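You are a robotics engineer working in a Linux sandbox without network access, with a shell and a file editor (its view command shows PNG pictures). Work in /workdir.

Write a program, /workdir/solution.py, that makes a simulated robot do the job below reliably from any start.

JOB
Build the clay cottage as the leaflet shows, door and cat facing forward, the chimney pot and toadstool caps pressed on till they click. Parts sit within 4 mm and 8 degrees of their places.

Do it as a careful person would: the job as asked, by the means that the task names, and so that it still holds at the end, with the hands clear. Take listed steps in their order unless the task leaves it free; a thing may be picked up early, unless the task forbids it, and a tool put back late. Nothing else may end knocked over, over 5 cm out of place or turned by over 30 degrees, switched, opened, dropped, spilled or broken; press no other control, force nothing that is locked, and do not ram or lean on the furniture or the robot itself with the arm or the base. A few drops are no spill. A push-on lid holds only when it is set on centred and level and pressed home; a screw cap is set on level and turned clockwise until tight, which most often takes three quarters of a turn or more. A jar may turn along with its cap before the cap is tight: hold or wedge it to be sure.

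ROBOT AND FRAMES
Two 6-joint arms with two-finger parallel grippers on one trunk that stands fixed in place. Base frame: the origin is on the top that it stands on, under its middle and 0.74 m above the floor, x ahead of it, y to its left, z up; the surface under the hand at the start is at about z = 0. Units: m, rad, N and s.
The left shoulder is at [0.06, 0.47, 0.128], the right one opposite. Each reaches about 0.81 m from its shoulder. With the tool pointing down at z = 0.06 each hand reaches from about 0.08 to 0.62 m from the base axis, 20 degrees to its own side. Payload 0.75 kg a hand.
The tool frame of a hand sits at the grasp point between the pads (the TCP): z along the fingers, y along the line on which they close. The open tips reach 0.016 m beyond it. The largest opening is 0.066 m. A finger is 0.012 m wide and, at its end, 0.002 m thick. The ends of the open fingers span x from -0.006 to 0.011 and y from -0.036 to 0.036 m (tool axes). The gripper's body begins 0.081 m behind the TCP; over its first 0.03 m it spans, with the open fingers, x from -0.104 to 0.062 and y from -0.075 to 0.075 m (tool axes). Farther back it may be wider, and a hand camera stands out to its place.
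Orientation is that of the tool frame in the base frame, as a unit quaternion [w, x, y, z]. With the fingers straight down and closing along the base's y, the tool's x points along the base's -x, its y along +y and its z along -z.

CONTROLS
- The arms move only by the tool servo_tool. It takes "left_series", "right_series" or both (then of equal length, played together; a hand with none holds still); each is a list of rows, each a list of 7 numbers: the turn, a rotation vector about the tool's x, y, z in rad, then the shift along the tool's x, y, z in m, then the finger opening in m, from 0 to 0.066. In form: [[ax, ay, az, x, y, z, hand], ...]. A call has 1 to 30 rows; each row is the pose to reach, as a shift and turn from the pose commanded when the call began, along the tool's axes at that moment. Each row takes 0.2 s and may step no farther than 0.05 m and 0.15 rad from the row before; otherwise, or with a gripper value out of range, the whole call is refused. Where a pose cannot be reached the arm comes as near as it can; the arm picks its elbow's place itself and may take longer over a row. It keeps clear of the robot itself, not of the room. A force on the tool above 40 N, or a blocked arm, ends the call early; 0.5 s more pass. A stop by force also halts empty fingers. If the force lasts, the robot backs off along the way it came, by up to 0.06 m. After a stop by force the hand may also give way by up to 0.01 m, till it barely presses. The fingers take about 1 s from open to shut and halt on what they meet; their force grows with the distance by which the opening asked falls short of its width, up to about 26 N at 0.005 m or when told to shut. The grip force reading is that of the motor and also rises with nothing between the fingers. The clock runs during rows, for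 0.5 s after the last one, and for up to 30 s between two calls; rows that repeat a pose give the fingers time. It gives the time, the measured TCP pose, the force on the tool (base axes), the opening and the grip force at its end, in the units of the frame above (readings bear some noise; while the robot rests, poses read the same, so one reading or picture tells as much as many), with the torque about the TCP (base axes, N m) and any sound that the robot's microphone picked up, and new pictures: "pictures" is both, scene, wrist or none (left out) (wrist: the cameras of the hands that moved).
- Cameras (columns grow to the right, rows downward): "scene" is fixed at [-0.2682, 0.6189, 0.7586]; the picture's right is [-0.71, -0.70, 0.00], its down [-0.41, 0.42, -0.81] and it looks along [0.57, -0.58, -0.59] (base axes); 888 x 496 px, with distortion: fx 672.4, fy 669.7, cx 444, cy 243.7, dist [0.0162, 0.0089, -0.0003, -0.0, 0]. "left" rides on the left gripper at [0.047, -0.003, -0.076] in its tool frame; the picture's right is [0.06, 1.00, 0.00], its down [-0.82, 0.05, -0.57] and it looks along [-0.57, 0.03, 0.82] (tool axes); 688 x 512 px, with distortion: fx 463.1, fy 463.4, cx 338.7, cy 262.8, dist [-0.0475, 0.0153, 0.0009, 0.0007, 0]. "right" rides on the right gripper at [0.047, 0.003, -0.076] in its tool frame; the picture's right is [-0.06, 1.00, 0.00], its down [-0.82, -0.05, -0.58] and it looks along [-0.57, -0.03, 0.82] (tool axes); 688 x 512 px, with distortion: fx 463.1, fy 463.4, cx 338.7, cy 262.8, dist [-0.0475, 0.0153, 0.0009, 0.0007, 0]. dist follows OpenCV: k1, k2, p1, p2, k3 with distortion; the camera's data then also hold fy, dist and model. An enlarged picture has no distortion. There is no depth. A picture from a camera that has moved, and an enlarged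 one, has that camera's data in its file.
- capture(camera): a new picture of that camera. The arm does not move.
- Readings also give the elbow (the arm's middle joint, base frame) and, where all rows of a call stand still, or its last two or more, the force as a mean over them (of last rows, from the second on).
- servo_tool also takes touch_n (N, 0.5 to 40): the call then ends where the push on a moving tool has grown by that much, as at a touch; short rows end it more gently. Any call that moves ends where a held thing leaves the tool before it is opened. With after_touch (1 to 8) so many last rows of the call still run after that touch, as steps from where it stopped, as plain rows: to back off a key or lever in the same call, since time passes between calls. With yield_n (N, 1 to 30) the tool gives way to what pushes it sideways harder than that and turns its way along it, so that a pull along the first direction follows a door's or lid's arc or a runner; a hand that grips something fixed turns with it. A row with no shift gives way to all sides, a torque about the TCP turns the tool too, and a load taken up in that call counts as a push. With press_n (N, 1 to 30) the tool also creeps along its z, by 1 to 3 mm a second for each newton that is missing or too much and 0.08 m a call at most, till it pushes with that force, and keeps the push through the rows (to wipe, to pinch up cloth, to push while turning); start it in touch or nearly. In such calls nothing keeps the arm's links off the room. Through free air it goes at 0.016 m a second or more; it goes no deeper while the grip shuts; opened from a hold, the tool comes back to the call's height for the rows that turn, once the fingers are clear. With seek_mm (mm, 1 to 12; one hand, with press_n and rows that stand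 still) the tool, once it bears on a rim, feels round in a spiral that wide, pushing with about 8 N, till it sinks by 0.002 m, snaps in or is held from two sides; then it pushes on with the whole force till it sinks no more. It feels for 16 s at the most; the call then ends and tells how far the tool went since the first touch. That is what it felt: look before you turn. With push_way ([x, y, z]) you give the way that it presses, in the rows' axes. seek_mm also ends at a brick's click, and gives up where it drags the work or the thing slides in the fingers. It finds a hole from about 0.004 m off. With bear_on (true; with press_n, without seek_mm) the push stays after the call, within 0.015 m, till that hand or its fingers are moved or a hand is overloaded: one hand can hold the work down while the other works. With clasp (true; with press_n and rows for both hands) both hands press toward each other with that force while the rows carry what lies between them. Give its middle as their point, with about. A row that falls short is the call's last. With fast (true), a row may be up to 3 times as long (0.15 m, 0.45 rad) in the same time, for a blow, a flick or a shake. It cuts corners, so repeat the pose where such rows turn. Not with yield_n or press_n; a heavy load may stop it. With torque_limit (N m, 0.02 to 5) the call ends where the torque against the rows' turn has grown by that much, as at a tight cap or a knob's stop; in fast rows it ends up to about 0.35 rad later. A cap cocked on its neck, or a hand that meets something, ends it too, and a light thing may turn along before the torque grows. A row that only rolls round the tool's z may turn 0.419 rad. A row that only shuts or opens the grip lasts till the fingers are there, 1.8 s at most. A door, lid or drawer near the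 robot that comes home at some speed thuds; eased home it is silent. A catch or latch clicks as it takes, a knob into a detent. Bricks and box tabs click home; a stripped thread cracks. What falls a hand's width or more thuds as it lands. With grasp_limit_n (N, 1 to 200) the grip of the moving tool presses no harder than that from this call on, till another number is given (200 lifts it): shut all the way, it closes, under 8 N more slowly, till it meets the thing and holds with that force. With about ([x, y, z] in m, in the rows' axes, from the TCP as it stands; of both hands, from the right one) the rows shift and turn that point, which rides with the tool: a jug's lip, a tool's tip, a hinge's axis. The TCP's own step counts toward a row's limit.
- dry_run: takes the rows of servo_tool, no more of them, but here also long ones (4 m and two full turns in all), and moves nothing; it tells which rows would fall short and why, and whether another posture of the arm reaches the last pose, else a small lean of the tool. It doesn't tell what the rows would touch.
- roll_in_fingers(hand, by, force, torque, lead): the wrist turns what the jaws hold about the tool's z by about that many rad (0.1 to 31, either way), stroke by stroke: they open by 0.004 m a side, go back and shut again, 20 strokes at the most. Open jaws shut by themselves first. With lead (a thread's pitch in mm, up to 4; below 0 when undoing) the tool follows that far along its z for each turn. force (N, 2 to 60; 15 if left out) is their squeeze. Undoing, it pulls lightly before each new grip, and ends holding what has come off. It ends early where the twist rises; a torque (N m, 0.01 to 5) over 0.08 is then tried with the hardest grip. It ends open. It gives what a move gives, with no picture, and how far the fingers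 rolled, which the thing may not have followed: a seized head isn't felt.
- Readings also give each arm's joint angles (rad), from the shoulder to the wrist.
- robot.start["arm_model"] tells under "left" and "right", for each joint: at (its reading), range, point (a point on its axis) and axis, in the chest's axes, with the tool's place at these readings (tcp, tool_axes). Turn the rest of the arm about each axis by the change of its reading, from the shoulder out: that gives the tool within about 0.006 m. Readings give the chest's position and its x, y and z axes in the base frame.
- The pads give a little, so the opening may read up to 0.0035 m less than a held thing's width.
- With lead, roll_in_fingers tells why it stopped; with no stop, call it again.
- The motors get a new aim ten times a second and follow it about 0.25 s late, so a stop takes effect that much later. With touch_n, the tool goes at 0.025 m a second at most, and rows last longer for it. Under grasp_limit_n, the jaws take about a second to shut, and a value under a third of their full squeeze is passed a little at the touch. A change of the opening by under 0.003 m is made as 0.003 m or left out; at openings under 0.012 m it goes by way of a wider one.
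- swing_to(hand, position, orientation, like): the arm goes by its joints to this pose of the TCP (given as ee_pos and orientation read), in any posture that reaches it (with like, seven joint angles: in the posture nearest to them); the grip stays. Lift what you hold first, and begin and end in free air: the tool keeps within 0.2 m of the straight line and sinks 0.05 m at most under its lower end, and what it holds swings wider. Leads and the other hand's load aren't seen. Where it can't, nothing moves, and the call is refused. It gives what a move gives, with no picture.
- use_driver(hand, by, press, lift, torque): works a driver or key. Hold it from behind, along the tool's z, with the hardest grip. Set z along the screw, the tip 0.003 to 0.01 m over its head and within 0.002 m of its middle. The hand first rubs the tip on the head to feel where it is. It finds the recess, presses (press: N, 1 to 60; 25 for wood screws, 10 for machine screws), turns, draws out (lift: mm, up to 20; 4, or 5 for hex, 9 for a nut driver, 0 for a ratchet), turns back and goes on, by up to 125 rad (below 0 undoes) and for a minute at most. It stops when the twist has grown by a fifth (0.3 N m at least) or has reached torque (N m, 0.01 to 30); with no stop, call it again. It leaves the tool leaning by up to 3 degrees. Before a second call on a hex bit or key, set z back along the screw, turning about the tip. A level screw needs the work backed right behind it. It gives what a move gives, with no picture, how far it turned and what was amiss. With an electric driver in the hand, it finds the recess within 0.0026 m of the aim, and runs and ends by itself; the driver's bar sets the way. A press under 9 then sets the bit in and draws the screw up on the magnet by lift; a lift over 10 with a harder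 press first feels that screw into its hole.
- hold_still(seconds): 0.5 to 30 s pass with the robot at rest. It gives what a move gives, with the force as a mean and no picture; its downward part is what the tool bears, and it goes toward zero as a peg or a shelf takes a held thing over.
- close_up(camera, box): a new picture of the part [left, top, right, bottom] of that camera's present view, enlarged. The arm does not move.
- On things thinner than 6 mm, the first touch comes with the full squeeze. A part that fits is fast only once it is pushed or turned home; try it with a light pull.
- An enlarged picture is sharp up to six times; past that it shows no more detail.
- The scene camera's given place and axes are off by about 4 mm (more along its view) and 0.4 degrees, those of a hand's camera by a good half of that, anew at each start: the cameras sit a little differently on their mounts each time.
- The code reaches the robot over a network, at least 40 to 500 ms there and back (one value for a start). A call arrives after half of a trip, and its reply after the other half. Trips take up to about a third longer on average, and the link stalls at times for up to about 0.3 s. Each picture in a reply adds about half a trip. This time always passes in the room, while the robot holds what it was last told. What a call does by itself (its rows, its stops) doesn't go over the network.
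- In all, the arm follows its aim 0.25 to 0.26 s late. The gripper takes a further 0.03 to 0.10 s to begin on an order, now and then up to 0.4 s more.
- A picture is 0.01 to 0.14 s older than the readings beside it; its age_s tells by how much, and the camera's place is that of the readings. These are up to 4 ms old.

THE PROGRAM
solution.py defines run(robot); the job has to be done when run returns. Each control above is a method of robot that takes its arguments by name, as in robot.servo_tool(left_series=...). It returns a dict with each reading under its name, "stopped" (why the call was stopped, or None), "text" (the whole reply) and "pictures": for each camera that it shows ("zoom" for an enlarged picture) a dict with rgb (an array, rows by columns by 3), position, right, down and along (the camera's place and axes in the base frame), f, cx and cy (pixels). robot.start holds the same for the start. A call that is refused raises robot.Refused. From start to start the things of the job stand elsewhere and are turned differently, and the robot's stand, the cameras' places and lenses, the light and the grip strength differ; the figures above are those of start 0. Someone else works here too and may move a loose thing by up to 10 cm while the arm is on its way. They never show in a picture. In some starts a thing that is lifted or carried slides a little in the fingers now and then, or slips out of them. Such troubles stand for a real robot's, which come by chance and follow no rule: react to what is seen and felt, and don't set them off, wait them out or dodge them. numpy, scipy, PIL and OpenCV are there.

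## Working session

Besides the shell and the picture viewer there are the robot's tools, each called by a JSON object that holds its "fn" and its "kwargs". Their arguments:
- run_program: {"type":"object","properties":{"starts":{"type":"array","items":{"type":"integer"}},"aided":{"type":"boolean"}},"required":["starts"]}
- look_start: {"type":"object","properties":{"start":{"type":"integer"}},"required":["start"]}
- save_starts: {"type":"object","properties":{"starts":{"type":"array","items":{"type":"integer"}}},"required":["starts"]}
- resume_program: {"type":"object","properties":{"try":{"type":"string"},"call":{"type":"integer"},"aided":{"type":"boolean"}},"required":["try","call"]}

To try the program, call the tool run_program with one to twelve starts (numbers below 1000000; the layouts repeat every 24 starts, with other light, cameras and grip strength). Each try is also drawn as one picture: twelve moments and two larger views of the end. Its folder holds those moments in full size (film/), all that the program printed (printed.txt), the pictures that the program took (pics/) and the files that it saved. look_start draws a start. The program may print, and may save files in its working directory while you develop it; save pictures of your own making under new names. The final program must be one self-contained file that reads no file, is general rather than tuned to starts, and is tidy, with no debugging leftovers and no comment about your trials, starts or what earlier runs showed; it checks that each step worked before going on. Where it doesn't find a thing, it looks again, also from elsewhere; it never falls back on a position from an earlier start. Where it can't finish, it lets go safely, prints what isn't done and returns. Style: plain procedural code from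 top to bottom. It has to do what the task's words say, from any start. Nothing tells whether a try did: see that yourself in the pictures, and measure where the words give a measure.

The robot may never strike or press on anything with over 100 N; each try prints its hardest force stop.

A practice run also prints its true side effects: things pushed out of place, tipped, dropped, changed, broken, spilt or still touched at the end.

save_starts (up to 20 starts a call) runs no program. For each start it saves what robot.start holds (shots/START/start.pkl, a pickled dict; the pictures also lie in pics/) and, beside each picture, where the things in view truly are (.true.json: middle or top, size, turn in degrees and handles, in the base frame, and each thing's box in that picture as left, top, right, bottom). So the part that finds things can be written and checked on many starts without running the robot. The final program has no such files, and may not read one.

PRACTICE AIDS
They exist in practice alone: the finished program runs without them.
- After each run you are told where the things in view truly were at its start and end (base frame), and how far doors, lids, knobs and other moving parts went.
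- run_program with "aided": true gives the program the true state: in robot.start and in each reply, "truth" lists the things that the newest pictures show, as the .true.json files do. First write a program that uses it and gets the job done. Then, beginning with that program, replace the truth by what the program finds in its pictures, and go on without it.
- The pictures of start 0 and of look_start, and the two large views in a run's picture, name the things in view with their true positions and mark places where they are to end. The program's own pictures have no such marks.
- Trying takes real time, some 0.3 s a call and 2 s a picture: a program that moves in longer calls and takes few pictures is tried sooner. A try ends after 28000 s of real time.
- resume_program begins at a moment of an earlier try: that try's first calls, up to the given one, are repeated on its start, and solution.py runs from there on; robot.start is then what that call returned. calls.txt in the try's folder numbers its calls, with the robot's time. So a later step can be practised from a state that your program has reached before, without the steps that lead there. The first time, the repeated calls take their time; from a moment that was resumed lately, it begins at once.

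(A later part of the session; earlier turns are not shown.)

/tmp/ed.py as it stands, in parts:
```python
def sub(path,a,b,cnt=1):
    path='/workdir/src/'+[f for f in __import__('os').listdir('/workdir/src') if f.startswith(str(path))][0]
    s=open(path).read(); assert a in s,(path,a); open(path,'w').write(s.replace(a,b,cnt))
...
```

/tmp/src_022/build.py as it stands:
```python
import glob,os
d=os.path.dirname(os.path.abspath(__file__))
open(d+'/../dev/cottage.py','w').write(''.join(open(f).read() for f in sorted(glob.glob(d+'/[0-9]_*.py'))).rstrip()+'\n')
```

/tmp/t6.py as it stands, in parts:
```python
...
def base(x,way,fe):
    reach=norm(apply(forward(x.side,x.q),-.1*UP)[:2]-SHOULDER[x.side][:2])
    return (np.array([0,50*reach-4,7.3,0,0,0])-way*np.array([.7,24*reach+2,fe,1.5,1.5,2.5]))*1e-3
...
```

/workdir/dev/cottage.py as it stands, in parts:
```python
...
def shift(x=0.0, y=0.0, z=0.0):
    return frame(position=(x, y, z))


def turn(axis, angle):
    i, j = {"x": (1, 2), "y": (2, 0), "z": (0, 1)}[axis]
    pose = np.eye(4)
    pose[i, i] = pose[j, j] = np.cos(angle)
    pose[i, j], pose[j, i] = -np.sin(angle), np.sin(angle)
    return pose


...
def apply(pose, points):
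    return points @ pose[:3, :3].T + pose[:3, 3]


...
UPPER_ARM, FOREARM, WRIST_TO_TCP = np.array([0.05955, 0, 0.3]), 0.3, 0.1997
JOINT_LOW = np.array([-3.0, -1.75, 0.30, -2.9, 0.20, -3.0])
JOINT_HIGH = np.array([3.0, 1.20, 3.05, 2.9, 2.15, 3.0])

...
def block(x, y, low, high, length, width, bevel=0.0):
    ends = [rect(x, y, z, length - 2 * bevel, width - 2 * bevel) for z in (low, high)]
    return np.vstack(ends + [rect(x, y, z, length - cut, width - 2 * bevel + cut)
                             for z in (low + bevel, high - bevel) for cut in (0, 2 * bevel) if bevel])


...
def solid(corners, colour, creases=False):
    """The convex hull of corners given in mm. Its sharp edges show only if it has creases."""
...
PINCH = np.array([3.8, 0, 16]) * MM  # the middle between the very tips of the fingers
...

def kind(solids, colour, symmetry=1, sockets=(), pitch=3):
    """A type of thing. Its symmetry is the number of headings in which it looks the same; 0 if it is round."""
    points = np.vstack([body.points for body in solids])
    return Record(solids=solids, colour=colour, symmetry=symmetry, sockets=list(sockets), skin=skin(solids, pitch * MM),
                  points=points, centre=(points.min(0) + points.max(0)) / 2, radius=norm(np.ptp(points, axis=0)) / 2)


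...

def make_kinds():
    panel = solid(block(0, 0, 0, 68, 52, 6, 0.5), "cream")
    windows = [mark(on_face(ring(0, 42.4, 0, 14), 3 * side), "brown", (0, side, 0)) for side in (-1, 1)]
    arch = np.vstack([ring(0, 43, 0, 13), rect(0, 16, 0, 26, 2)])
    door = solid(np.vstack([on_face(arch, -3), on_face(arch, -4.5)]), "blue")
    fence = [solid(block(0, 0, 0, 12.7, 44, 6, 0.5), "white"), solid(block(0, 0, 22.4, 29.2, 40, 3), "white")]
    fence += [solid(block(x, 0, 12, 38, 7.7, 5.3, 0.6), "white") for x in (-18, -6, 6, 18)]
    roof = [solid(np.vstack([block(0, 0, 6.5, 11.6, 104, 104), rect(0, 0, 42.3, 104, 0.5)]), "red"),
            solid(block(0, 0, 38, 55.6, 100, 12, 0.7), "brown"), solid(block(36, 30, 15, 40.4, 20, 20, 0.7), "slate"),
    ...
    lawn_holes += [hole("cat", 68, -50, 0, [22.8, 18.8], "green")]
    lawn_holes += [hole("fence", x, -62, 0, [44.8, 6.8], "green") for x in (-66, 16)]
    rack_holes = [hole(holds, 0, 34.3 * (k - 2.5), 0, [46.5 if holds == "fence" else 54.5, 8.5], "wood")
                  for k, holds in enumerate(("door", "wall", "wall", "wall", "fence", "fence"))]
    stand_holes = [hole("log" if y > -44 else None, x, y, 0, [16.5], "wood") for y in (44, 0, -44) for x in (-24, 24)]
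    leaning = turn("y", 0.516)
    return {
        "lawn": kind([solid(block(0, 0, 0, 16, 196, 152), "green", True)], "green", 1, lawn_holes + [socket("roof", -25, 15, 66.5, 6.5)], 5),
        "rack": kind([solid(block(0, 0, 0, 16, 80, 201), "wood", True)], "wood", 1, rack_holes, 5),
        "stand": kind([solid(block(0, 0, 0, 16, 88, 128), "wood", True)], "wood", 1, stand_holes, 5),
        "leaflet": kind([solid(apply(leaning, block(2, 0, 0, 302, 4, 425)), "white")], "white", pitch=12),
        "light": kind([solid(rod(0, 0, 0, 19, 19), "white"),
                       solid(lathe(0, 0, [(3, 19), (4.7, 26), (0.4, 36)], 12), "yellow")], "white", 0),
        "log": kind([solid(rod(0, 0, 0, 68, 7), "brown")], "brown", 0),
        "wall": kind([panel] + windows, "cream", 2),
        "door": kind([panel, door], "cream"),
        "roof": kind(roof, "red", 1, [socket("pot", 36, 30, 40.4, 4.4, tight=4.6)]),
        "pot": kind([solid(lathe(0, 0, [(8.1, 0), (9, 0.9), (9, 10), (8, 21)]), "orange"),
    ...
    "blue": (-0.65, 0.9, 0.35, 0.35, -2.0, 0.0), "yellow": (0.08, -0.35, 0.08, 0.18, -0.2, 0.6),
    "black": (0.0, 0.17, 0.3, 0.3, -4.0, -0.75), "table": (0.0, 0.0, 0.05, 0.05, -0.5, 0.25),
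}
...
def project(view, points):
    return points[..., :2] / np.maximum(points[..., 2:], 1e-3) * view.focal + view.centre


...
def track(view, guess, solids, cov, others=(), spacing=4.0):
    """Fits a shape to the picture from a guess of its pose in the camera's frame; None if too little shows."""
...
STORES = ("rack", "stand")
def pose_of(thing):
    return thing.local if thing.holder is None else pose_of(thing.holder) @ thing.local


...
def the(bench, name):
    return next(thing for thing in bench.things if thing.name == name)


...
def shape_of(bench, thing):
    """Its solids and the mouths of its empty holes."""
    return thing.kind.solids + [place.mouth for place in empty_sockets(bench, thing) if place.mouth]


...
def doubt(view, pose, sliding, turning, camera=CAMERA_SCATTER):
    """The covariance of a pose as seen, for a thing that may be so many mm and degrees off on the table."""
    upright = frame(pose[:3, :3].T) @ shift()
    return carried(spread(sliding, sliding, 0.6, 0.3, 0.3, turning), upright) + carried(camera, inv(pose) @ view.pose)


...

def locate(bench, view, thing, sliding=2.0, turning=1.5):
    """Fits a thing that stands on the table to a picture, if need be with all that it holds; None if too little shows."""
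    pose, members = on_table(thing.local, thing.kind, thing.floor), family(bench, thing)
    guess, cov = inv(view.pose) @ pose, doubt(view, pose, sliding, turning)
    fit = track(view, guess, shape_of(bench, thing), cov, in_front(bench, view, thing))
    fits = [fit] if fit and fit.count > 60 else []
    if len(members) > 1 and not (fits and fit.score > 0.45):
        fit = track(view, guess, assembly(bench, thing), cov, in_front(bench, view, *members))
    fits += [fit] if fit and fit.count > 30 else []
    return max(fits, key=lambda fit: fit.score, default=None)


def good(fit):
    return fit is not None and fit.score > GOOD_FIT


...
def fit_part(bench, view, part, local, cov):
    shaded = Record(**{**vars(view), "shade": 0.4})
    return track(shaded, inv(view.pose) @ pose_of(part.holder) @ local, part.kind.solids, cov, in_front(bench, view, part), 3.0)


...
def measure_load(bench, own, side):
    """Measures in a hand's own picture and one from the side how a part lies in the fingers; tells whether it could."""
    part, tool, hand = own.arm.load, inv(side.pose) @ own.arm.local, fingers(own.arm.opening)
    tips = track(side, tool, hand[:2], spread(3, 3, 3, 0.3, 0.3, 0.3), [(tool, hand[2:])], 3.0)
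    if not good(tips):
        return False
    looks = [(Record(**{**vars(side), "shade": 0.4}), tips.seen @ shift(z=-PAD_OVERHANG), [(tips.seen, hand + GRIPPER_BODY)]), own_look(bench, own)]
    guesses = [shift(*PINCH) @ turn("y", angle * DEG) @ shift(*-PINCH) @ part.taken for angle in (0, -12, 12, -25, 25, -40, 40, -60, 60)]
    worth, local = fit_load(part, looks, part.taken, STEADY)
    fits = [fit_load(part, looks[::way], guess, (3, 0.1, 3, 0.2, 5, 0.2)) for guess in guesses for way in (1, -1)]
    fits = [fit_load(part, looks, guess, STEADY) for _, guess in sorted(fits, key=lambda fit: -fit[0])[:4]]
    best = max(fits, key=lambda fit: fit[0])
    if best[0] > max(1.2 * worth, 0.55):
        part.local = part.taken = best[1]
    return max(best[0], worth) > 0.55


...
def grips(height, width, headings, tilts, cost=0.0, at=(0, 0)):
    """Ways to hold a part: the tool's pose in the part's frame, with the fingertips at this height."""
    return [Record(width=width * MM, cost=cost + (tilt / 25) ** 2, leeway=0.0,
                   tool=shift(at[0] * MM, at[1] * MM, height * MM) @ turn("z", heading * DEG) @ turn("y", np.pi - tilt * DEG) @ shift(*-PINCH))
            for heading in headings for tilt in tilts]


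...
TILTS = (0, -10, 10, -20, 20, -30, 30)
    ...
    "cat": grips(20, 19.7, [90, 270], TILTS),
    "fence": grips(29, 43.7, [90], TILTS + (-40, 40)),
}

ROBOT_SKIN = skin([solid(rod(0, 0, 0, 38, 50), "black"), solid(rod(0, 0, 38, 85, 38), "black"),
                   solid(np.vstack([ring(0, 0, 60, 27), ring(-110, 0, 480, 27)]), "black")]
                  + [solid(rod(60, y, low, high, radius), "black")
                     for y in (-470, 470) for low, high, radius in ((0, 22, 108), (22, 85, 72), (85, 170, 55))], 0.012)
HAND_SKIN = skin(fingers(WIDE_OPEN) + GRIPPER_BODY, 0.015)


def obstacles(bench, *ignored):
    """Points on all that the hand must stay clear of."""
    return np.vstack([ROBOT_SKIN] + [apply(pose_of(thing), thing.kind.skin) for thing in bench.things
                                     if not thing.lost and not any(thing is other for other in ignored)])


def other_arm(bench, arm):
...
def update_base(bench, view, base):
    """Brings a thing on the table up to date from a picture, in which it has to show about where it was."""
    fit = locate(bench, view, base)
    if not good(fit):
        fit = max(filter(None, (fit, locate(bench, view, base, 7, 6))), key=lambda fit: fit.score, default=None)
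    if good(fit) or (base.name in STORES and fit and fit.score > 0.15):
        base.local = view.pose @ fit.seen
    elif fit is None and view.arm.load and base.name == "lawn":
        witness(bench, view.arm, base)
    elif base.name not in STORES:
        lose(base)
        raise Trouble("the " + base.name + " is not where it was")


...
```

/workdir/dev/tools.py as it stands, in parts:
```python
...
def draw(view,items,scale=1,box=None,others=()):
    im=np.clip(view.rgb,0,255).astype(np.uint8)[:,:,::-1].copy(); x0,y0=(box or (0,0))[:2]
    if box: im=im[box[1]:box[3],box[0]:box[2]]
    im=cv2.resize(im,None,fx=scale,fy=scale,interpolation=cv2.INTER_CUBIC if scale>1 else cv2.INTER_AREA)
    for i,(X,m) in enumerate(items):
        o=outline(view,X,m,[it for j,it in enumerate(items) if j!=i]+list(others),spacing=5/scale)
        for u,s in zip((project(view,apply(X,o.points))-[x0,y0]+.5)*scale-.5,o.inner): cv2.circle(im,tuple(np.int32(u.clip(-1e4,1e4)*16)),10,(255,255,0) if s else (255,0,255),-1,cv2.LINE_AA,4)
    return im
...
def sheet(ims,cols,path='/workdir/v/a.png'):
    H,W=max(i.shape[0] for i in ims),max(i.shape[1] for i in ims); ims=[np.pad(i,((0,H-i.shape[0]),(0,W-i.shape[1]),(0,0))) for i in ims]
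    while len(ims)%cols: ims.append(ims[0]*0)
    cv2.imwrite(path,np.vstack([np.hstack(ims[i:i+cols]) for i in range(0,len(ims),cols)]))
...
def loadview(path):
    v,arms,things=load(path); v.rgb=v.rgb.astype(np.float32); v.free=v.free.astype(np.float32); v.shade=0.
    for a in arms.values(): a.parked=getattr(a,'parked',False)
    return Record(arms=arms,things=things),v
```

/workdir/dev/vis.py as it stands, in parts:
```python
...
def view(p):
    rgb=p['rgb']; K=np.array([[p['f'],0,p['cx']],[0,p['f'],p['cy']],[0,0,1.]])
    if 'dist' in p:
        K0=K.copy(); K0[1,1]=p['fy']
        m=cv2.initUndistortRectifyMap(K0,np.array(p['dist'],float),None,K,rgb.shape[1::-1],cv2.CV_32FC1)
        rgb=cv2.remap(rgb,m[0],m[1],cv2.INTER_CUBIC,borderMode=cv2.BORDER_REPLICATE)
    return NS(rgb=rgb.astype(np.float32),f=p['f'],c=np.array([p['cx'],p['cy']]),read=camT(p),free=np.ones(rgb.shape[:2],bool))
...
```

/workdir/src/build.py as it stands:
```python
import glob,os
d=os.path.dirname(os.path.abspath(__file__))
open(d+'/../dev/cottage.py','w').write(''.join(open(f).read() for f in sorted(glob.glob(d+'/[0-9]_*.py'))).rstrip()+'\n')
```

```bash
cd /workdir; cat dev/devrun.py dev/tools.py dev/ed.py dev/brief.sh dev/s.py dev/dry.py; ls runs | tail -30; du -sh runs
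```

```text
import os; os.environ['OMP_NUM_THREADS']=os.environ['OPENBLAS_NUM_THREADS']='1'
import sys; sys.path.insert(0,'/workdir/dev')
from tools import *
cv2.setNumThreads(1)
def go(robot,state=None,hook=None):
    R=Log(robot); B=[]; survey0=C.survey
    def sv(b):
        B.append(b)
        if state:
            old=resume(robot,state); b.arms,b.things=old.arms,old.things; R.base=old.robot.base; note(b,robot.start)
        C.survey=survey0; instrument(b)
        if hook: hook(b)
        if not state: C.survey(b)
    C.survey=sv
    if state: na=C.new_arm; C.new_arm=lambda side,start: Record(side=side,offsets=np.zeros(6))
    try: C.run(R)
    finally:
        flush(B[0]); pickle.dump(R.calls,open('calls.pkl','wb')); print('calls',len(R.calls),'clock',R.last['clock'])
import sys,pickle,glob,json,time; sys.path.insert(0,'/workdir/dev')
import cottage as C
from cottage import *
np.set_printoptions(linewidth=220,precision=2,suppress=True)
def draw(view,items,scale=1,box=None,others=()):
    im=np.clip(view.rgb,0,255).astype(np.uint8)[:,:,::-1].copy(); x0,y0=(box or (0,0))[:2]
    if box: im=im[box[1]:box[3],box[0]:box[2]]
    im=cv2.resize(im,None,fx=scale,fy=scale,interpolation=cv2.INTER_CUBIC if scale>1 else cv2.INTER_AREA)
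    for i,(X,m) in enumerate(items):
        o=outline(view,X,m,[it for j,it in enumerate(items) if j!=i]+list(others),spacing=5/scale)
        for u,s in zip((project(view,apply(X,o.points))-[x0,y0]+.5)*scale-.5,o.inner): cv2.circle(im,tuple(np.int32(u.clip(-1e4,1e4)*16)),10,(255,255,0) if s else (255,0,255),-1,cv2.LINE_AA,4)
    return im
def overlay(bench,view,scale=1,box=None): return draw(view,[(inv(view.pose)@pose_of(t),shape_of(bench,t)) for t in bench.things],scale,box)
def sheet(ims,cols,path='/workdir/v/a.png'):
    H,W=max(i.shape[0] for i in ims),max(i.shape[1] for i in ims); ims=[np.pad(i,((0,H-i.shape[0]),(0,W-i.shape[1]),(0,0))) for i in ims]
    while len(ims)%cols: ims.append(ims[0]*0)
    cv2.imwrite(path,np.vstack([np.hstack(ims[i:i+cols]) for i in range(0,len(ims),cols)]))
def heading(p): return np.degrees(np.arctan2(p[1,0],p[0,0]) if abs(p[2,2])>.7 else np.arctan2(p[1,2],p[0,2]))
def truth(start):
    out={}
    for f in glob.glob(f'/workdir/shots/{start%24}/pics/*.true.json'):
        for t in json.load(open(f))['things']: out[(t['name'],tuple(t['centre']))]=t
    return list(out.values())
class Log:
    """robot proxy: records calls"""
    def __init__(s,r): s.r=r; s.start=r.start; s.Refused=r.Refused; s.calls=[]; s.last=r.start; s.base=0
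    def __getattr__(s,n):
        f=getattr(s.r,n)
        def g(**k):
            r=f(**k); s.calls.append((n,k,{a:b for a,b in r.items() if a!='pictures'}))
            if 'clock' in r: s.last=r
            if r.get('stopped'): say('   STOPPED #%d'%(len(s.calls)+s.base),n,r['stopped'],r.get('heard'))
            return r
        return g
def mkbench(robot):
    b=Record(robot=Log(robot),arms={s:new_arm(s,robot.start) for s in('left','right')},things=[],clicks=0); note(b,robot.start); return b
def save(bench,path):
    pickle.dump((bench.arms,bench.things,len(bench.robot.calls)),open(path,'wb'))
def mm(x): return (np.asarray(x)*1000).round(2)
def named(b,n): return [t for t in b.things if t.name==n]
# ---- dev logging: wraps module functions
import functools,os
LOG=[]; PICS=[]
def say(*a):
    with open('log.txt','a') as f: print(*a,file=f)
def fs(f): return 'None' if not f else 's%.2f n%d sh%.2f st%.1f'%(f.score,f.count,f.share,f.stray)
def wrap(name,after=None,before=None):
    f=getattr(C,name); f=getattr(f,'orig',f)
    def g(*a,**k):
        x=before(*a,**k) if before else None
        r=f(*a,**k)
        if after: after(r,x,*a,**k)
        return r
    g.orig=f; setattr(C,name,g); globals()[name]=g
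def dpose(a,b):
    d=untwist(inv(a)@b); return '%s %s'%((d[:3]*1e3).round(1),np.degrees(d[3:]).round(1))
def instrument(b,pics=True):
    os.makedirs('ov',exist_ok=True); os.makedirs('st',exist_ok=True); n=lambda: len(b.robot.calls)+b.robot.base
    wrap('locate',lambda r,x,bench,view,t,*a: say('    obs',t.name,fs(r),r and dpose(t.local,view.pose@r.seen),a or ''))
    wrap('observe_part',lambda r,x,bench,view,t: say('    part',t.name,fs(r),dpose(x,t.local)),lambda bench,view,t:t.local.copy())
    TR=[]
    wrap('track',lambda r,x,*a,**k:(TR.append(r),TR.__delitem__(slice(0,-12))))
    FL=[]
    wrap('fit_load',lambda r,x,*a:(FL.append(r),FL.__delitem__(slice(0,-30))))
    def ol(r,x,bench,view):
        p=view.arm.load; say('    load',p.name,r,'w%.1f'%(view.arm.opening*1e3),*['| %.2f %s'%(f[0],dpose(p.taken,f[1])) for f in FL[x:]])
    wrap('observe_load',ol,lambda *a:FL.clear() or 0)
    wrap('measure_load',lambda r,x,bench,own,side: say('    SIDE',own.arm.load.name,r,dpose(x,own.arm.load.taken),[round(f[0],2) for f in FL[:1]+FL[-4:]]),lambda bench,own,side:FL.clear() or own.arm.load.taken.copy())
    wrap('inspect',lambda r,x,bench: say('  INSPECTED',[(p.name,mm(offset(p,p.local)[:3]).round(1).tolist(),round(norm(offset(p,p.local)[3:])/DEG,1)) for p in family(bench,the(bench,'lawn'))[1:] if norm(offset(p,p.local))>1e-4]),lambda bench:say('  inspect #%d'%n()))
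    wrap('survey',lambda r,x,bench: say('survey',[(t.name,mm(middle_of(t))[:2].round().tolist(),round(heading(t.local))) for t in b.things if t.holder is None]))
    wrap('check_way_round',lambda r,x,bench,t: say('    WAY',t.name,dpose(x,t.local),[f and round(f.score,2) for f in TR[-1-len(OTHER_WAYS[t.name]):]]),lambda bench,t:t.local.copy())
    def gl(r,x,bench,arm,goal,stride=.02,free=True,**k):
        p=arm.load.local[:3,3] if arm.load else PINCH
        say('      glide #%d'%n(),'free' if free else 'TOUCH','by',(1e3*(apply(goal,p)-apply(x,p))).round(1),'miss',(1e3*miss(arm,goal,p)).round(1),'F',r[arm.side+'_wrist_force'],r['stopped'] or '')
    wrap('glide',gl,lambda bench,arm,*a,**k:arm.local.copy())
    def sn(r,x,bench,arm):
        r.n=n(); say('   snap #%d'%r.n,arm.side); flush(b); PICS.append(r)
    wrap('snap',sn)
    wrap('plan_step',lambda r,x,bench,part,*a: say(' plan',part.name,r[0].arm.side,'cost %.1f'%r[0].cost,'grip',np.degrees(np.arccos(-r[0].grip.tool[2,2])).round(),'to',r[1] and r[1].name,mm(r[2].seat[:3,3]),'cpu %.1f'%(time.process_time()-x)),lambda *a:time.process_time())
    wrap('examine',None,lambda bench,arm: say('  examine #%d'%n()))
    for name in ('pick','put','press','find','centre_roof'): wrap(name,None,lambda bench,part,*a,name=name: say('  %s %s #%d t=%.0f'%(name,part.name,n(),b.robot.last['clock'])))
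    wrap('seek',lambda r,x,bench,arm: say('   SEEK',mm(arm.local[:3,3]-x),[l for l in bench.robot.last['text'].split('\n') if 'first touch' in l]),lambda bench,arm:arm.local[:3,3].copy())
    wrap('lower',lambda r,x,*a: say('   lower',r))
    C.print=lambda *a: say(' TROUBLE #%d'%n(),*a[1:]) if a[0].startswith('Trying') else (say(*a),print(*a))
    def br(bench,names): flush(b); save(b,'st/%d.pkl'%n()); say('BRING',[p[1].holds for p in open_places(b,names)[:1]],'#%d'%n())
    wrap('work',None,br)
    def pl(r,x,bench,arm,aims,**k):
        extra=[l for l in r['text'].split('\n') if any(w in l.lower() for w in('click','thud','sound','heard','short','crack','slip'))]
        if extra: say('      TEXT #%d'%n(),extra)
        if sys._getframe(2).f_code.co_name=='press': say('      push #%d'%n(),mm(apply(arm.local,PINCH)),r[arm.side+'_wrist_force'],r[arm.side+'_moment'],r['stopped'] or '')
    wrap('play',pl)
    sight0=C.sight
    def sg(*a):
        try: return sight0(*a)
        finally: flush(b)
    C.sight=sg
def flush(b):
    while PICS:
        v=PICS.pop()
        if b.things:
            dump((Record(**{**vars(v),'maps':{},'rgb':v.rgb.clip(0,255).astype(np.uint8),'free':v.free.astype(np.uint8)}),b.arms,b.things),'ov/%d.pkl'%v.n)
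class P(pickle.Pickler):
    def persistent_id(s,o): return IDS.get(id(o))
class U(pickle.Unpickler):
    def persistent_load(s,k): return KINDS[k[0]] if len(k)==1 else KINDS[k[0]].sockets[k[1]]
IDS={id(k):(n,) for n,k in KINDS.items()}; IDS.update({id(s):(n,i) for n,k in KINDS.items() for i,s in enumerate(k.sockets)})
def dump(o,path):
    with open(path,'wb') as f: P(f).dump(o)
def load(path): return U(open(path,'rb')).load()
def save(bench,path): dump((bench.arms,bench.things),path)
def resume(robot,path):
    arms,things=load(path)
    for a in arms.values(): a.name='hand'; a.parked=getattr(a,'parked',False); a.trim=a.trim if a.trim.ndim==1 else np.zeros(6)
    for t in things:
        for k,x in dict(floor=0.,known_way_round=False,clicked=t.seat is not None,misfits=[]).items(): vars(t).setdefault(k,x)
    b=Record(robot=Log(robot),arms=arms,things=things,clicks=0); b.robot.base=int(os.path.basename(path)[:-4]); return b
def loadview(path):
    v,arms,things=load(path); v.rgb=v.rgb.astype(np.float32); v.free=v.free.astype(np.float32); v.shade=0.
    for a in arms.values(): a.parked=getattr(a,'parked',False)
    return Record(arms=arms,things=things),v
def sub(path,a,b,cnt=1):
    path='/workdir/src/'+[f for f in __import__('os').listdir('/workdir/src') if f.startswith(str(path))][0]
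    s=open(path).read(); assert a in s,(path,a); open(path,'w').write(s.replace(a,b,cnt))
def redef(path,name,text):
    import re
    path='/workdir/src/'+[f for f in __import__('os').listdir('/workdir/src') if f.startswith(str(path))][0]
    s=open(path).read(); a=s.index('def '+name+'('); m=re.search(r'\n\n\n(?=\S)|\n*\Z',s[a:]); 
    open(path,'w').write(s[:a]+text.strip('\n')+s[a+m.start():])
#!/bin/bash
# brief.sh RUN : short account of each try
for d in /workdir/runs/$1_start*; do echo "== $(basename $d) picks $(grep -c '^  pick' $d/log.txt) seeks $(grep -c SEEK $d/log.txt) misfits $(grep -c 'lower False' $d/log.txt) last: $(grep BRING $d/log.txt | tail -1)"; grep "TROUBLE\|^  find" $d/log.txt | sed 's/ TROUBLE //; s/the //g' | tr '\n' ';' | cut -c1-${2:-500}; echo; grep -v "^Trying\|^inspect" $d/printed.txt | tail -3 | cut -c1-300; done
import sys; sys.path.insert(0,'/workdir/dev')
from tools import *
ims=[]
for f in sys.argv[1:]:
    b,v=loadview('/workdir/runs/%s/ov/%s.pkl'%tuple(f.split(':'))); v.arm.local=v.pose@inv(v.arm.mount)
    ims.append(draw(v,[(inv(v.pose)@pose_of(t),shape_of(b,t)) for t in b.things if not t.lost]))
sheet(ims,2)
"""Planner test without the simulator."""
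import os; os.environ['OMP_NUM_THREADS']=os.environ['OPENBLAS_NUM_THREADS']='1'
import sys; sys.path.insert(0,'/workdir/dev')
from tools import *
st=pickle.load(open('/workdir/shots/0/start.pkl','rb'))
def world(s):
    b=Record(robot=Record(Refused=KeyError),arms={k:new_arm(k,st) for k in('left','right')},things=[],clicks=0); note(b,st)
    for a in b.arms.values(): a.aim=a.local
    T=truth(s); rnd=np.random.default_rng(s); g=lambda n:[t for t in T if t['name']==n]
    at=lambda t:shift(*t['centre'][:2])@turn('z',t['yaw']*DEG)
    new_thing(b,'lawn',at(g('cottage lawn')[0])); d=g('blue door wall')[0]['centre']
    for n,p in (('rack',shift(d[0],d[1]+.08575)),('stand',shift(d[0]+.005,d[1]-.372)@turn('z',np.pi))):
        t=new_thing(b,n,p)
        for pl in t.kind.sockets:
            if pl.holds: new_thing(b,pl.holds,pl.seat,t,pl)
    new_thing(b,'leaflet',shift(d[0]+.276,d[1]-.167))
    for n,k,c in (('cottage roof','roof',1),('battery tea light','light',1),('cat figure','cat',1),('toadstool stem','stem',2),('toadstool cap','cap',2),('chimney pot','pot',1)):
        L=[at(t) for t in g(n)]
        for i in range(c):
            if i<len(L): p=L[i]
            else: p=anywhere(b,rnd,.045)
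            new_thing(b,k,p@resting_poses(k,False)[0] if k=='pot' else p).known_way_round=True
    return b
def anywhere(b,rnd,room,*ign):
    pts=obstacles(b,*ign); pts=pts[pts[:,2]<.15]
    while 1:
        xy=rnd.uniform([.02,-.5],[.44,-.0])
        if norm(pts[:,:2]-xy,axis=1).min()>room and norm(xy-[.06,-.47])>.17: return shift(*xy)@turn('z',rnd.uniform(0,6.28))
def swing_(b,a,tool):
    a.q=inverse(a.side,tool); a.local=a.aim=forward(a.side,a.q)
    if norm(a.local-tool)>1e-3 or joint_room(a.q)<0: b.out.append('!unreach')
def glide_(b,a,goal,*x,**k): swing_(b,a,goal)
def fingers_(b,a,w,**k): a.asked=w; a.opening=w if w else b.w-.001
def play_(b,a,*x,**k): b.clicks+=1; return {}
C.swing=swing_; C.glide=glide_; C.set_fingers=fingers_; C.sight=lambda *a:True; C.play=play_; C.snap=lambda *a:None; C.update_base=lambda *a:None; C.observe_part=lambda *a:None
def ap(r,x,b,part,*a):
    b.w=r[0].grip.width; b.out.append('%s%s%d:%.0f%s'%(part.name,r[0].arm.side[0].upper(),round(np.degrees(np.arccos(-r[0].grip.tool[2,2]))),r[0].cost,'' if r[2] is a[1] else '>'+(r[1].name if r[1] else 'table')))
wrap('plan_step',ap)
def step(b,names):
    h,p,part=open_places(b,names)[0]
    try: C.work(b,names)
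    except Trouble as e:
        b.out.append('FAIL(%s)'%e); part=part or C.next_part(b,p.holds); part.holder,part.local,part.seat,part.clicked=h,p.seat,p,True
        for a in b.arms.values(): a.load=None; a.asked=WIDE_OPEN
if __name__=='__main__':
  for s in map(int,sys.argv[1:]):
    b=world(s); b.out=[]; t0=time.time()
    for k in range(3):
        names=sum(STAGES[:k+1],())
        while open_places(b,names) and len(b.out)<50: step(b,names)
        try: C.inspect(b)
        except Trouble as e: b.out.append('FAIL(%s)'%e)
    print(s,'%.0fs'%(time.time()-t0),' '.join(o for o in b.out if '>' in o or ':' not in o or int(o.split(':')[1])>7),flush=True)
018_start1
018_start2
018_start4
018_start5
018_start7
019_start2
020_start2
021_start2
022_start0
022_start1
022_start2
022_start4
022_start5
022_start7
023_start12
023_start13
023_start29
023_start3
023_start31
023_start6
023_start8
023_start9
024_start14
024_start15
024_start17
024_start18
024_start19
024_start20
024_start21
024_start22
7.5G	runs
```

```bash
cd /workdir; df -h . | tail -1; cat dev/obs.py dev/surv.py; grep -n "TROUBLE\|find \|obs stem" runs/024_start21/log.txt | head -40; cat shots/0/pics/000_scene.true.json | head -c 2500
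```

```text
/dev/vda        252G  9.0G   73G  12% /
"""Offline re-run of the 'obs NAME' fits: python3 dev/obs.py NAME [pattern]"""
import os; os.environ['OMP_NUM_THREADS']=os.environ['OPENBLAS_NUM_THREADS']='1'
import sys; sys.path.insert(0,'/workdir/dev')
from tools import *
import re
def cases(name,pat='02[2-9]*',most=4):
    for d in sorted(glob.glob('/workdir/runs/'+pat)):
        last=None; seen=set()
        for l in open(d+'/log.txt'):
            m=re.match(r'\s*snap #(\d+)',l)
            if m: last=m.group(1)
            if l.startswith('    obs '+name) and last not in seen and len(seen)<most and os.path.exists(d+'/ov/%s.pkl'%last):
                seen.add(last); b,v=loadview(d+'/ov/%s.pkl'%last)
                c=[t for t in b.things if t.name==name and t.holder is None]
                if c:
                    t=min(c,key=lambda t:norm(project(v,apply(inv(v.pose),middle_of(t)))-[344,150])); t.lost=False
                    yield d[-11:]+':'+last,b,v,t
if __name__=='__main__':
    print(' '.join('%s %.2f'%(tag[-11:],(lambda f:f.score if f else 0)(locate(b,v,t))) for tag,b,v,t in cases(*sys.argv[1:])))
"""Replays the survey of recorded runs: python3 dev/surv.py RUN_startS ..."""
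import os; os.environ['OMP_NUM_THREADS']=os.environ['OPENBLAS_NUM_THREADS']='1'
import sys; sys.path.insert(0,'/workdir/dev')
from tools import *
cv2.setNumThreads(1)
def pic(path):
    p=json.load(open(path[:-4]+'.json')); p['rgb']=cv2.imread(path)[:,:,::-1].copy(); return p
class Replay:
    Refused=KeyError
    def __init__(s,run):
        s.d='/workdir/runs/'+run; s.calls=pickle.load(open(s.d+'/calls.pkl','rb')); s.k=0
        s.pics=sorted(glob.glob(s.d+'/pics/*.png'),key=lambda f:int(os.path.basename(f).split('_')[0]))[3:]
        s.start=dict(pickle.load(open('/workdir/shots/%d/start.pkl'%(int(run.split('start')[1])%24),'rb')))
        s.start['pictures']={k:pic(s.d+'/pics/000_%s.png'%k) for k in('left','right','scene')}
        st=s.start
        for side in ('left','right'):   # the readings at the start, from the picture's pose and the first mount
            pass
    def __getattr__(s,n):
        def g(**k):
            name,_,r=s.calls[s.k]; s.k+=1
            if name!=n or s.k>30: raise Trouble('replay ends')
            r=dict(r)
            if k.get('pictures'): f=s.pics.pop(0); r['pictures']={f.split('_')[-1][:-4]:pic(f)}
            return r
        return g
def replay(run):
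    R=Replay(run); arms,_=load(sorted(glob.glob(R.d+'/st/*.pkl'),key=lambda f:int(os.path.basename(f)[:-4]))[0])
    b=Record(robot=R,arms={s:new_arm(s,R.start) for s in SHOULDER},things=[],clicks=0)
    for s,a in b.arms.items():
        ref=pickle.load(open('/workdir/shots/0/start.pkl','rb')); a.mount=new_arm(s,ref).mount
    note(b,R.start)
    try: C.survey(b)
    except Trouble as e: print(e)
    return b
if __name__=='__main__':
    for run in sys.argv[1:]:
        t0=time.time(); b=replay(run)
        print(run,'%.0fs'%(time.time()-t0),[(t.name,mm(middle_of(t))[:2].round().tolist(),round(heading(t.local))) for t in b.things if t.holder is None],flush=True)
22: TROUBLE #32 the light is not where it was
25:  find light #33 t=72
618:    obs stem s0.28 n78 sh0.81 st1.0 [ 0.6  1.4 -0.4] [-0.1  0.   0. ] 
654:    obs stem s0.24 n78 sh0.81 st1.1 [ 1.1  1.4 -0.4] [-0.   0.1 -0.1] 
655:    obs stem s0.23 n78 sh0.81 st0.7 [ 1.1  1.5 -0.3] [-0.   0.1 -2. ] (7, 6)
656: TROUBLE #522 the stem is not where it was
659:  find stem #523 t=846
664:    obs stem s0.22 n76 sh0.80 st1.4 [ 1.6  1.7 -0.5] [-0.1  0.1  0.1] 
665:    obs stem s0.21 n76 sh0.80 st0.7 [ 1.6  1.8 -0.4] [-0.1  0.1  0.8] (7, 6)
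666: TROUBLE #527 the stem is not where it was
669:  find stem #528 t=860
674:    obs stem s0.23 n78 sh0.81 st1.3 [ 1.2  1.7 -0.5] [-0.1  0.1  0. ] 
675:    obs stem s0.23 n77 sh0.80 st0.7 [ 1.2  1.8 -0.3] [-0.1  0.1 -0.9] (7, 6)
676: TROUBLE #532 the stem is not where it was
679:  find stem #533 t=874
684:    obs stem s0.23 n75 sh0.79 st1.3 [ 1.3  1.7 -0.5] [-0.1  0.1  0. ] 
685:    obs stem s0.23 n77 sh0.81 st0.7 [ 1.3  1.8 -0.4] [-0.1  0.1  0.4] (7, 6)
686: TROUBLE #537 the stem is not where it was
689:  find stem #538 t=887
694:    obs stem s0.23 n76 sh0.80 st1.3 [ 1.5  1.6 -0.5] [-0.1  0.1  0.1] 
695:    obs stem s0.23 n76 sh0.80 st0.7 [ 1.5  1.7 -0.3] [-0.1  0.1  1.1] (7, 6)
696: TROUBLE #542 the stem is not where it was
699:  find stem #543 t=901
704:    obs stem s0.24 n77 sh0.81 st1.3 [ 1.3  1.6 -0.5] [-0.1  0.1  0. ] 
705:    obs stem s0.24 n76 sh0.80 st0.7 [ 1.2  1.7 -0.4] [-0.1  0.1  0.4] (7, 6)
706: TROUBLE #547 the stem is not where it was
709:  find stem #548 t=914
714:    obs stem s0.22 n76 sh0.80 st1.5 [ 1.6  2.1 -0.5] [-0.1  0.1  0.1] 
715:    obs stem s0.23 n77 sh0.81 st0.7 [ 1.6  2.2 -0.3] [-0.1  0.1  1.4] (7, 6)
716: TROUBLE #552 the stem is not where it was
719:  find stem #553 t=928
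724:    obs stem s0.22 n76 sh0.80 st1.4 [ 1.5  2.  -0.4] [-0.1  0.1  0. ] 
725:    obs stem s0.21 n77 sh0.80 st0.7 [ 1.5  2.1 -0.3] [-0.1  0.1 -0.1] (7, 6)
726: TROUBLE #557 the stem is not where it was
729:  find stem #558 t=941
734:    obs stem s0.21 n77 sh0.80 st1.4 [ 1.5  1.8 -0.5] [-0.1  0.1  0.1] 
735:    obs stem s0.22 n78 sh0.81 st0.7 [ 1.5  2.  -0.3] [-0.1  0.1  1.1] (7, 6)
736: TROUBLE #562 the stem is not where it was
739:  find stem #563 t=955
744:    obs stem s0.22 n77 sh0.80 st1.4 [ 1.2  1.9 -0.6] [-0.1  0.1  0. ] 
{"time_s": 0.0, "things": [{"name": "cottage lawn", "centre": [0.162, -0.131, 0.008], "size": [0.196, 0.152, 0.016], "yaw": 13.0, "tilt": 0, "foot_top_z": [0.0, 0.016], "box": [506, 266, 648, 363]}, {"name": "battery tea light", "centre": [0.14, 0.02, 0.018], "size": [0.038, 0.038, 0.036], "yaw": 72.0, "tilt": 0, "foot_top_z": [0.0, 0.036], "box": [515, 353, 541, 380]}, {"name": "blue door wall", "centre": [0.215, 0.004, 0.039], "size": [0.052, 0.008, 0.068], "yaw": 0.0, "tilt": 0, "foot_top_z": [0.005, 0.073], "box": [485, 300, 513, 344]}, {"name": "window wall", "centre": [0.215, 0.039, 0.039], "size": [0.052, 0.006, 0.068], "yaw": 0.0, "tilt": 0, "foot_top_z": [0.005, 0.073], "box": [470, 310, 498, 356]}, {"name": "window wall", "centre": [0.215, 0.073, 0.039], "size": [0.052, 0.006, 0.068], "yaw": 0.0, "tilt": 0, "foot_top_z": [0.005, 0.073], "box": [455, 321, 483, 367]}, {"name": "window wall", "centre": [0.215, 0.107, 0.039], "size": [0.052, 0.006, 0.068], "yaw": 0.0, "tilt": 0, "foot_top_z": [0.005, 0.073], "box": [439, 332, 467, 379]}, {"name": "corner log", "centre": [0.196, -0.346, 0.039], "size": [0.014, 0.014, 0.068], "yaw": -90.0, "tilt": 0, "foot_top_z": [0.005, 0.073], "box": [625, 219, 637, 249]}, {"name": "corner log", "centre":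 [0.196, -0.39, 0.039], "size": [0.014, 0.014, 0.068], "yaw": -90.0, "tilt": 0, "foot_top_z": [0.005, 0.073], "box": [637, 209, 650, 239]}, {"name": "corner log", "centre": [0.244, -0.346, 0.039], "size": [0.014, 0.014, 0.068], "yaw": -90.0, "tilt": 0, "foot_top_z": [0.005, 0.073], "box": [602, 209, 615, 238]}, {"name": "corner log", "centre": [0.244, -0.39, 0.039], "size": [0.014, 0.014, 0.068], "yaw": -90.0, "tilt": 0, "foot_top_z": [0.005, 0.073], "box": [616, 200, 628, 229]}, {"name": "cottage roof", "centre": [0.383, 0.071, 0.028], "size": [0.104, 0.104, 0.056], "yaw": -69.0, "tilt": 0, "foot_top_z": [0.0, 0.056], "box": [353, 270, 436, 337]}, {"name": "toadstool stem", "centre": [0.392, -0.391, 0.023], "size": [0.014, 0.014, 0.046], "yaw": 164.0, "tilt": 0, "foot_top_z": [0.0, 0.046], "box": [554, 185, 562, 205]}, {"name": "toadstool stem", "centre": [0.221, -0.26, 0.023], "size": [0.014, 0.014, 0.046], "yaw": 39.0, "tilt": 0, "foot_top_z": [0.0, 0.046], "box": [585, 246, 596, 270]}, {"name": "picket fence", "centre": [0.215, 0.175, 0.024], "size": [0.044, 0.006, 0.038], "yaw": 0.0, "tilt": 0, "foot_top_z": [0.005, 0.043], "box": [408, 372, 432, 404]}, {"name": "picket fence", "centre": [0.215, 0.141, 0.024], 
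```

View /workdir/v/a.png

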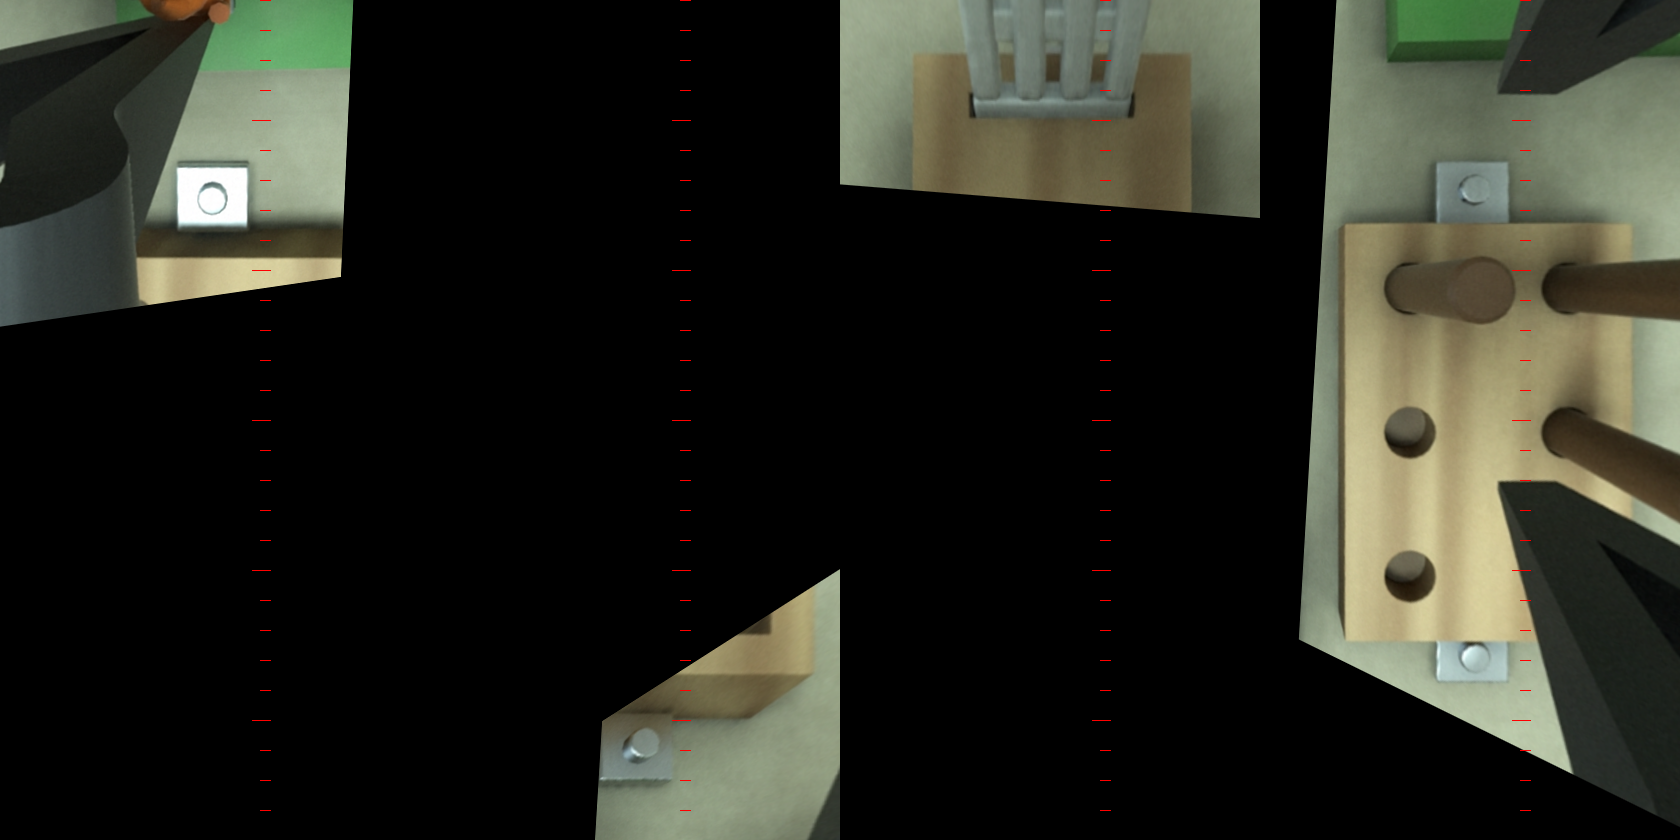

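```bash
cd /workdir
cat > /tmp/e.py <<'E'
import sys; sys.path.insert(0,'/workdir/dev')
from ed import *
sub(1,"""JOINT_LOW = np.array([-3.0, -1.75, 0.30, -2.9, 0.20, -3.0])
JOINT_HIGH = np.array([3.0, 1.20, 3.05, 2.9, 2.15, 3.0])""","""JOINT_LOW = np.array([-3.0, -1.75, 0.30, -2.9, 0.20, -3.04])
JOINT_HIGH = np.array([3.0, 1.20, 3.05, 2.9, 2.15, 3.04])""")
sub(2,'''def kind(solids''','''def screwed_board(width, length):
    """A board and the brackets at its ends."""
    return [solid(block(0, 0, 0, 16, width, length), "wood", True)] + [solid(block(0, end * (length / 2 + 11), 0, 2, 24, 22), "steel") for end in (-1, 1)]


def kind(solids''')
sub(2,'''kind([solid(block(0, 0, 0, 16, 80, 201), "wood", True)], "wood"''','''kind(screwed_board(80, 201), "wood"''')
sub(2,'''kind([solid(block(0, 0, 0, 16, 88, 128), "wood", True)], "wood"''','''kind(screwed_board(88, 128), "wood"''')
sub(3,'''"table": (0.0, 0.0, 0.05, 0.05, -0.5, 0.25),''','''"steel": (-0.02, 0.18, 0.07, 0.09, -0.9, 1.2),''')
E
python3 /tmp/e.py; grep -n '"table"' src/*.py; python3 src/build.py; python3 - <<'E'
import sys; sys.path.insert(0,'/workdir/dev')
from tools import *
import re
ims=[]
for run,name in (('024_start14','stand'),('024_start18','rack'),('024_start20','stand'),('023_start3','rack')):
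    best=None
    for f in sorted(glob.glob(f'/workdir/runs/{run}/ov/*.pkl'))[:60]:
        b,v=loadview(f); t=the(b,name)
        for k in (1,2):
            p=apply(inv(v.pose)@t.local,t.kind.solids[k].centre) if len(t.kind.solids)>1 else None
            u=project(v,p)
            if p[2]>0 and 60<u[0]<620 and 60<u[1]<450 and v.free[int(u[1])-25:int(u[1])+25,int(u[0])-25:int(u[0])+25].min()>0 and (best is None or p[2]<best[0]): best=(p[2],f,u)
    b,v=loadview(best[1]); u=best[2].astype(int); t=the(b,name)
    print(best)
    ims.append(draw(v,[(inv(v.pose)@pose_of(t),shape_of(b,t))],3,(u[0]-60,u[1]-60,u[0]+60,u[1]+60)))
sheet(ims,4)
E
```

```text
src/4_arms.py:132:    return Record(**{**vars(view_of(view.arm, reply["pictures"]["zoom"])), "table": view.table})
(np.float64(0.17143216670052952), '/workdir/runs/024_start14/ov/167.pkl', array([432.2 ,  80.18]))
(np.float64(0.1683965944956405), '/workdir/runs/024_start18/ov/303.pkl', array([261.15,  76.96]))
(np.float64(0.2197684773298173), '/workdir/runs/024_start20/ov/116.pkl', array([403.71, 240.23]))
(np.float64(0.18743940310302443), '/workdir/runs/023_start3/ov/203.pkl', array([589.32,  96.75]))
```

View /workdir/v/a.png

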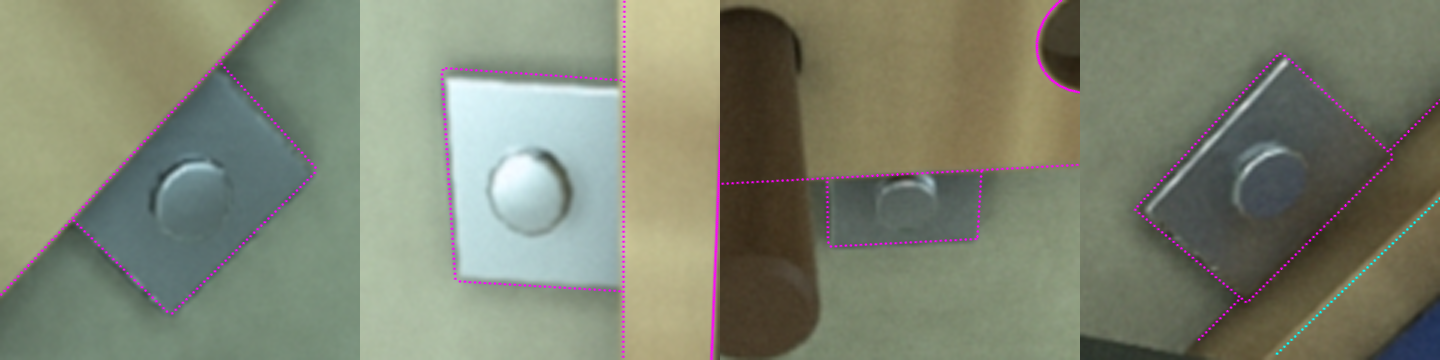

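```bash
cd /workdir; cat > /tmp/e.py <<'E'
import sys; sys.path.insert(0,'/workdir/dev')
from ed import *
# A
sub(5,'''def locate(bench, view, thing, sliding=2.0, turning=1.5):''','''def shaded(view, shade=0.4):
    """The picture, for a part that may be in the shade of a hand."""
    return Record(**{**vars(view), "shade": shade})


def locate(bench, view, thing, sliding=2.0, turning=1.5):''')
sub(5,'''    guess, cov = inv(view.pose) @ pose, doubt(view, pose, sliding, turning)
''','''    view, guess, cov = shaded(view, 0.4 * is_small(thing.kind)), inv(view.pose) @ pose, doubt(view, pose, sliding, turning)
''')
sub(5,'''    shaded = Record(**{**vars(view), "shade": 0.4})
    return track(shaded, inv''','''    return track(shaded(view), inv''')
sub(5,'''Record(**{**vars(side), "shade": 0.4})''','''shaded(side)''')
sub(2,'''def make_kinds():''','''def is_small(sort):
    return sort.radius < 0.06


def make_kinds():''')
sub(7,'''    if good(fit) or (base.name in STORES and fit and fit.score > 0.15):''','''    if good(fit) or (fit and fit.score > 0.17 and (base.name in STORES or is_small(base.kind))):''')
# C
sub(6,'''    "fence": grips(29, 43.7, [90], TILTS + (-40, 40)),
}
''','''    "fence": grips(29, 43.7, [90], TILTS + (-40, 40)),
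}
SLANTS = (-45, 45, -55, 55, -35, 35, -90, 90)
SPARE_GRIPS = {  # for a part that lies awkwardly or has fallen over
    "light": grips(11, 38, [0], SLANTS),
    "log": grips(46, 14, [0], SLANTS),
    "wall": grips(52, 52, [90], SLANTS),
    "door": grips(52, 52, [90, 270], SLANTS),
    "roof": [],
    "pot": grips(13, 17.8, [0], (70, 90, 110, -135, 135), -7) + [Record(width=0.026, cost=4.0, leeway=0.0, tool=shift(z=0.013) @ turn("x", np.pi / 2) @ shift(*-PINCH))],
    "stem": grips(25, 14, [0], SLANTS),
    "cap": [],
    "cat": grips(24, 20, [90, 270], SLANTS) + grips(26, 18, [0, 180], SLANTS),
    "fence": grips(29, 43.7, [90], SLANTS[:4] + SLANTS[6:]),
}
''')
E
python3 /tmp/e.py; python3 src/build.py; python3 dev/obs.py stem | tr ' ' '\n' | awk 'NR%2==0' | sort -n | head -20 | tr '\n' ' '; sed -n 1,400p runs/024_start22/log.txt | head -3; ls runs/024_start22/st | sort -n | tail -3
```

```text
0.03 0.05 0.06 0.07 0.28 0.28 0.30 0.31 0.32 0.33 0.33 0.33 0.33 0.34 0.35 0.36 0.40 0.41 0.43 0.43    snap #2 left
   snap #4 left
   snap #6 left
342.pkl
382.pkl
387.pkl
```

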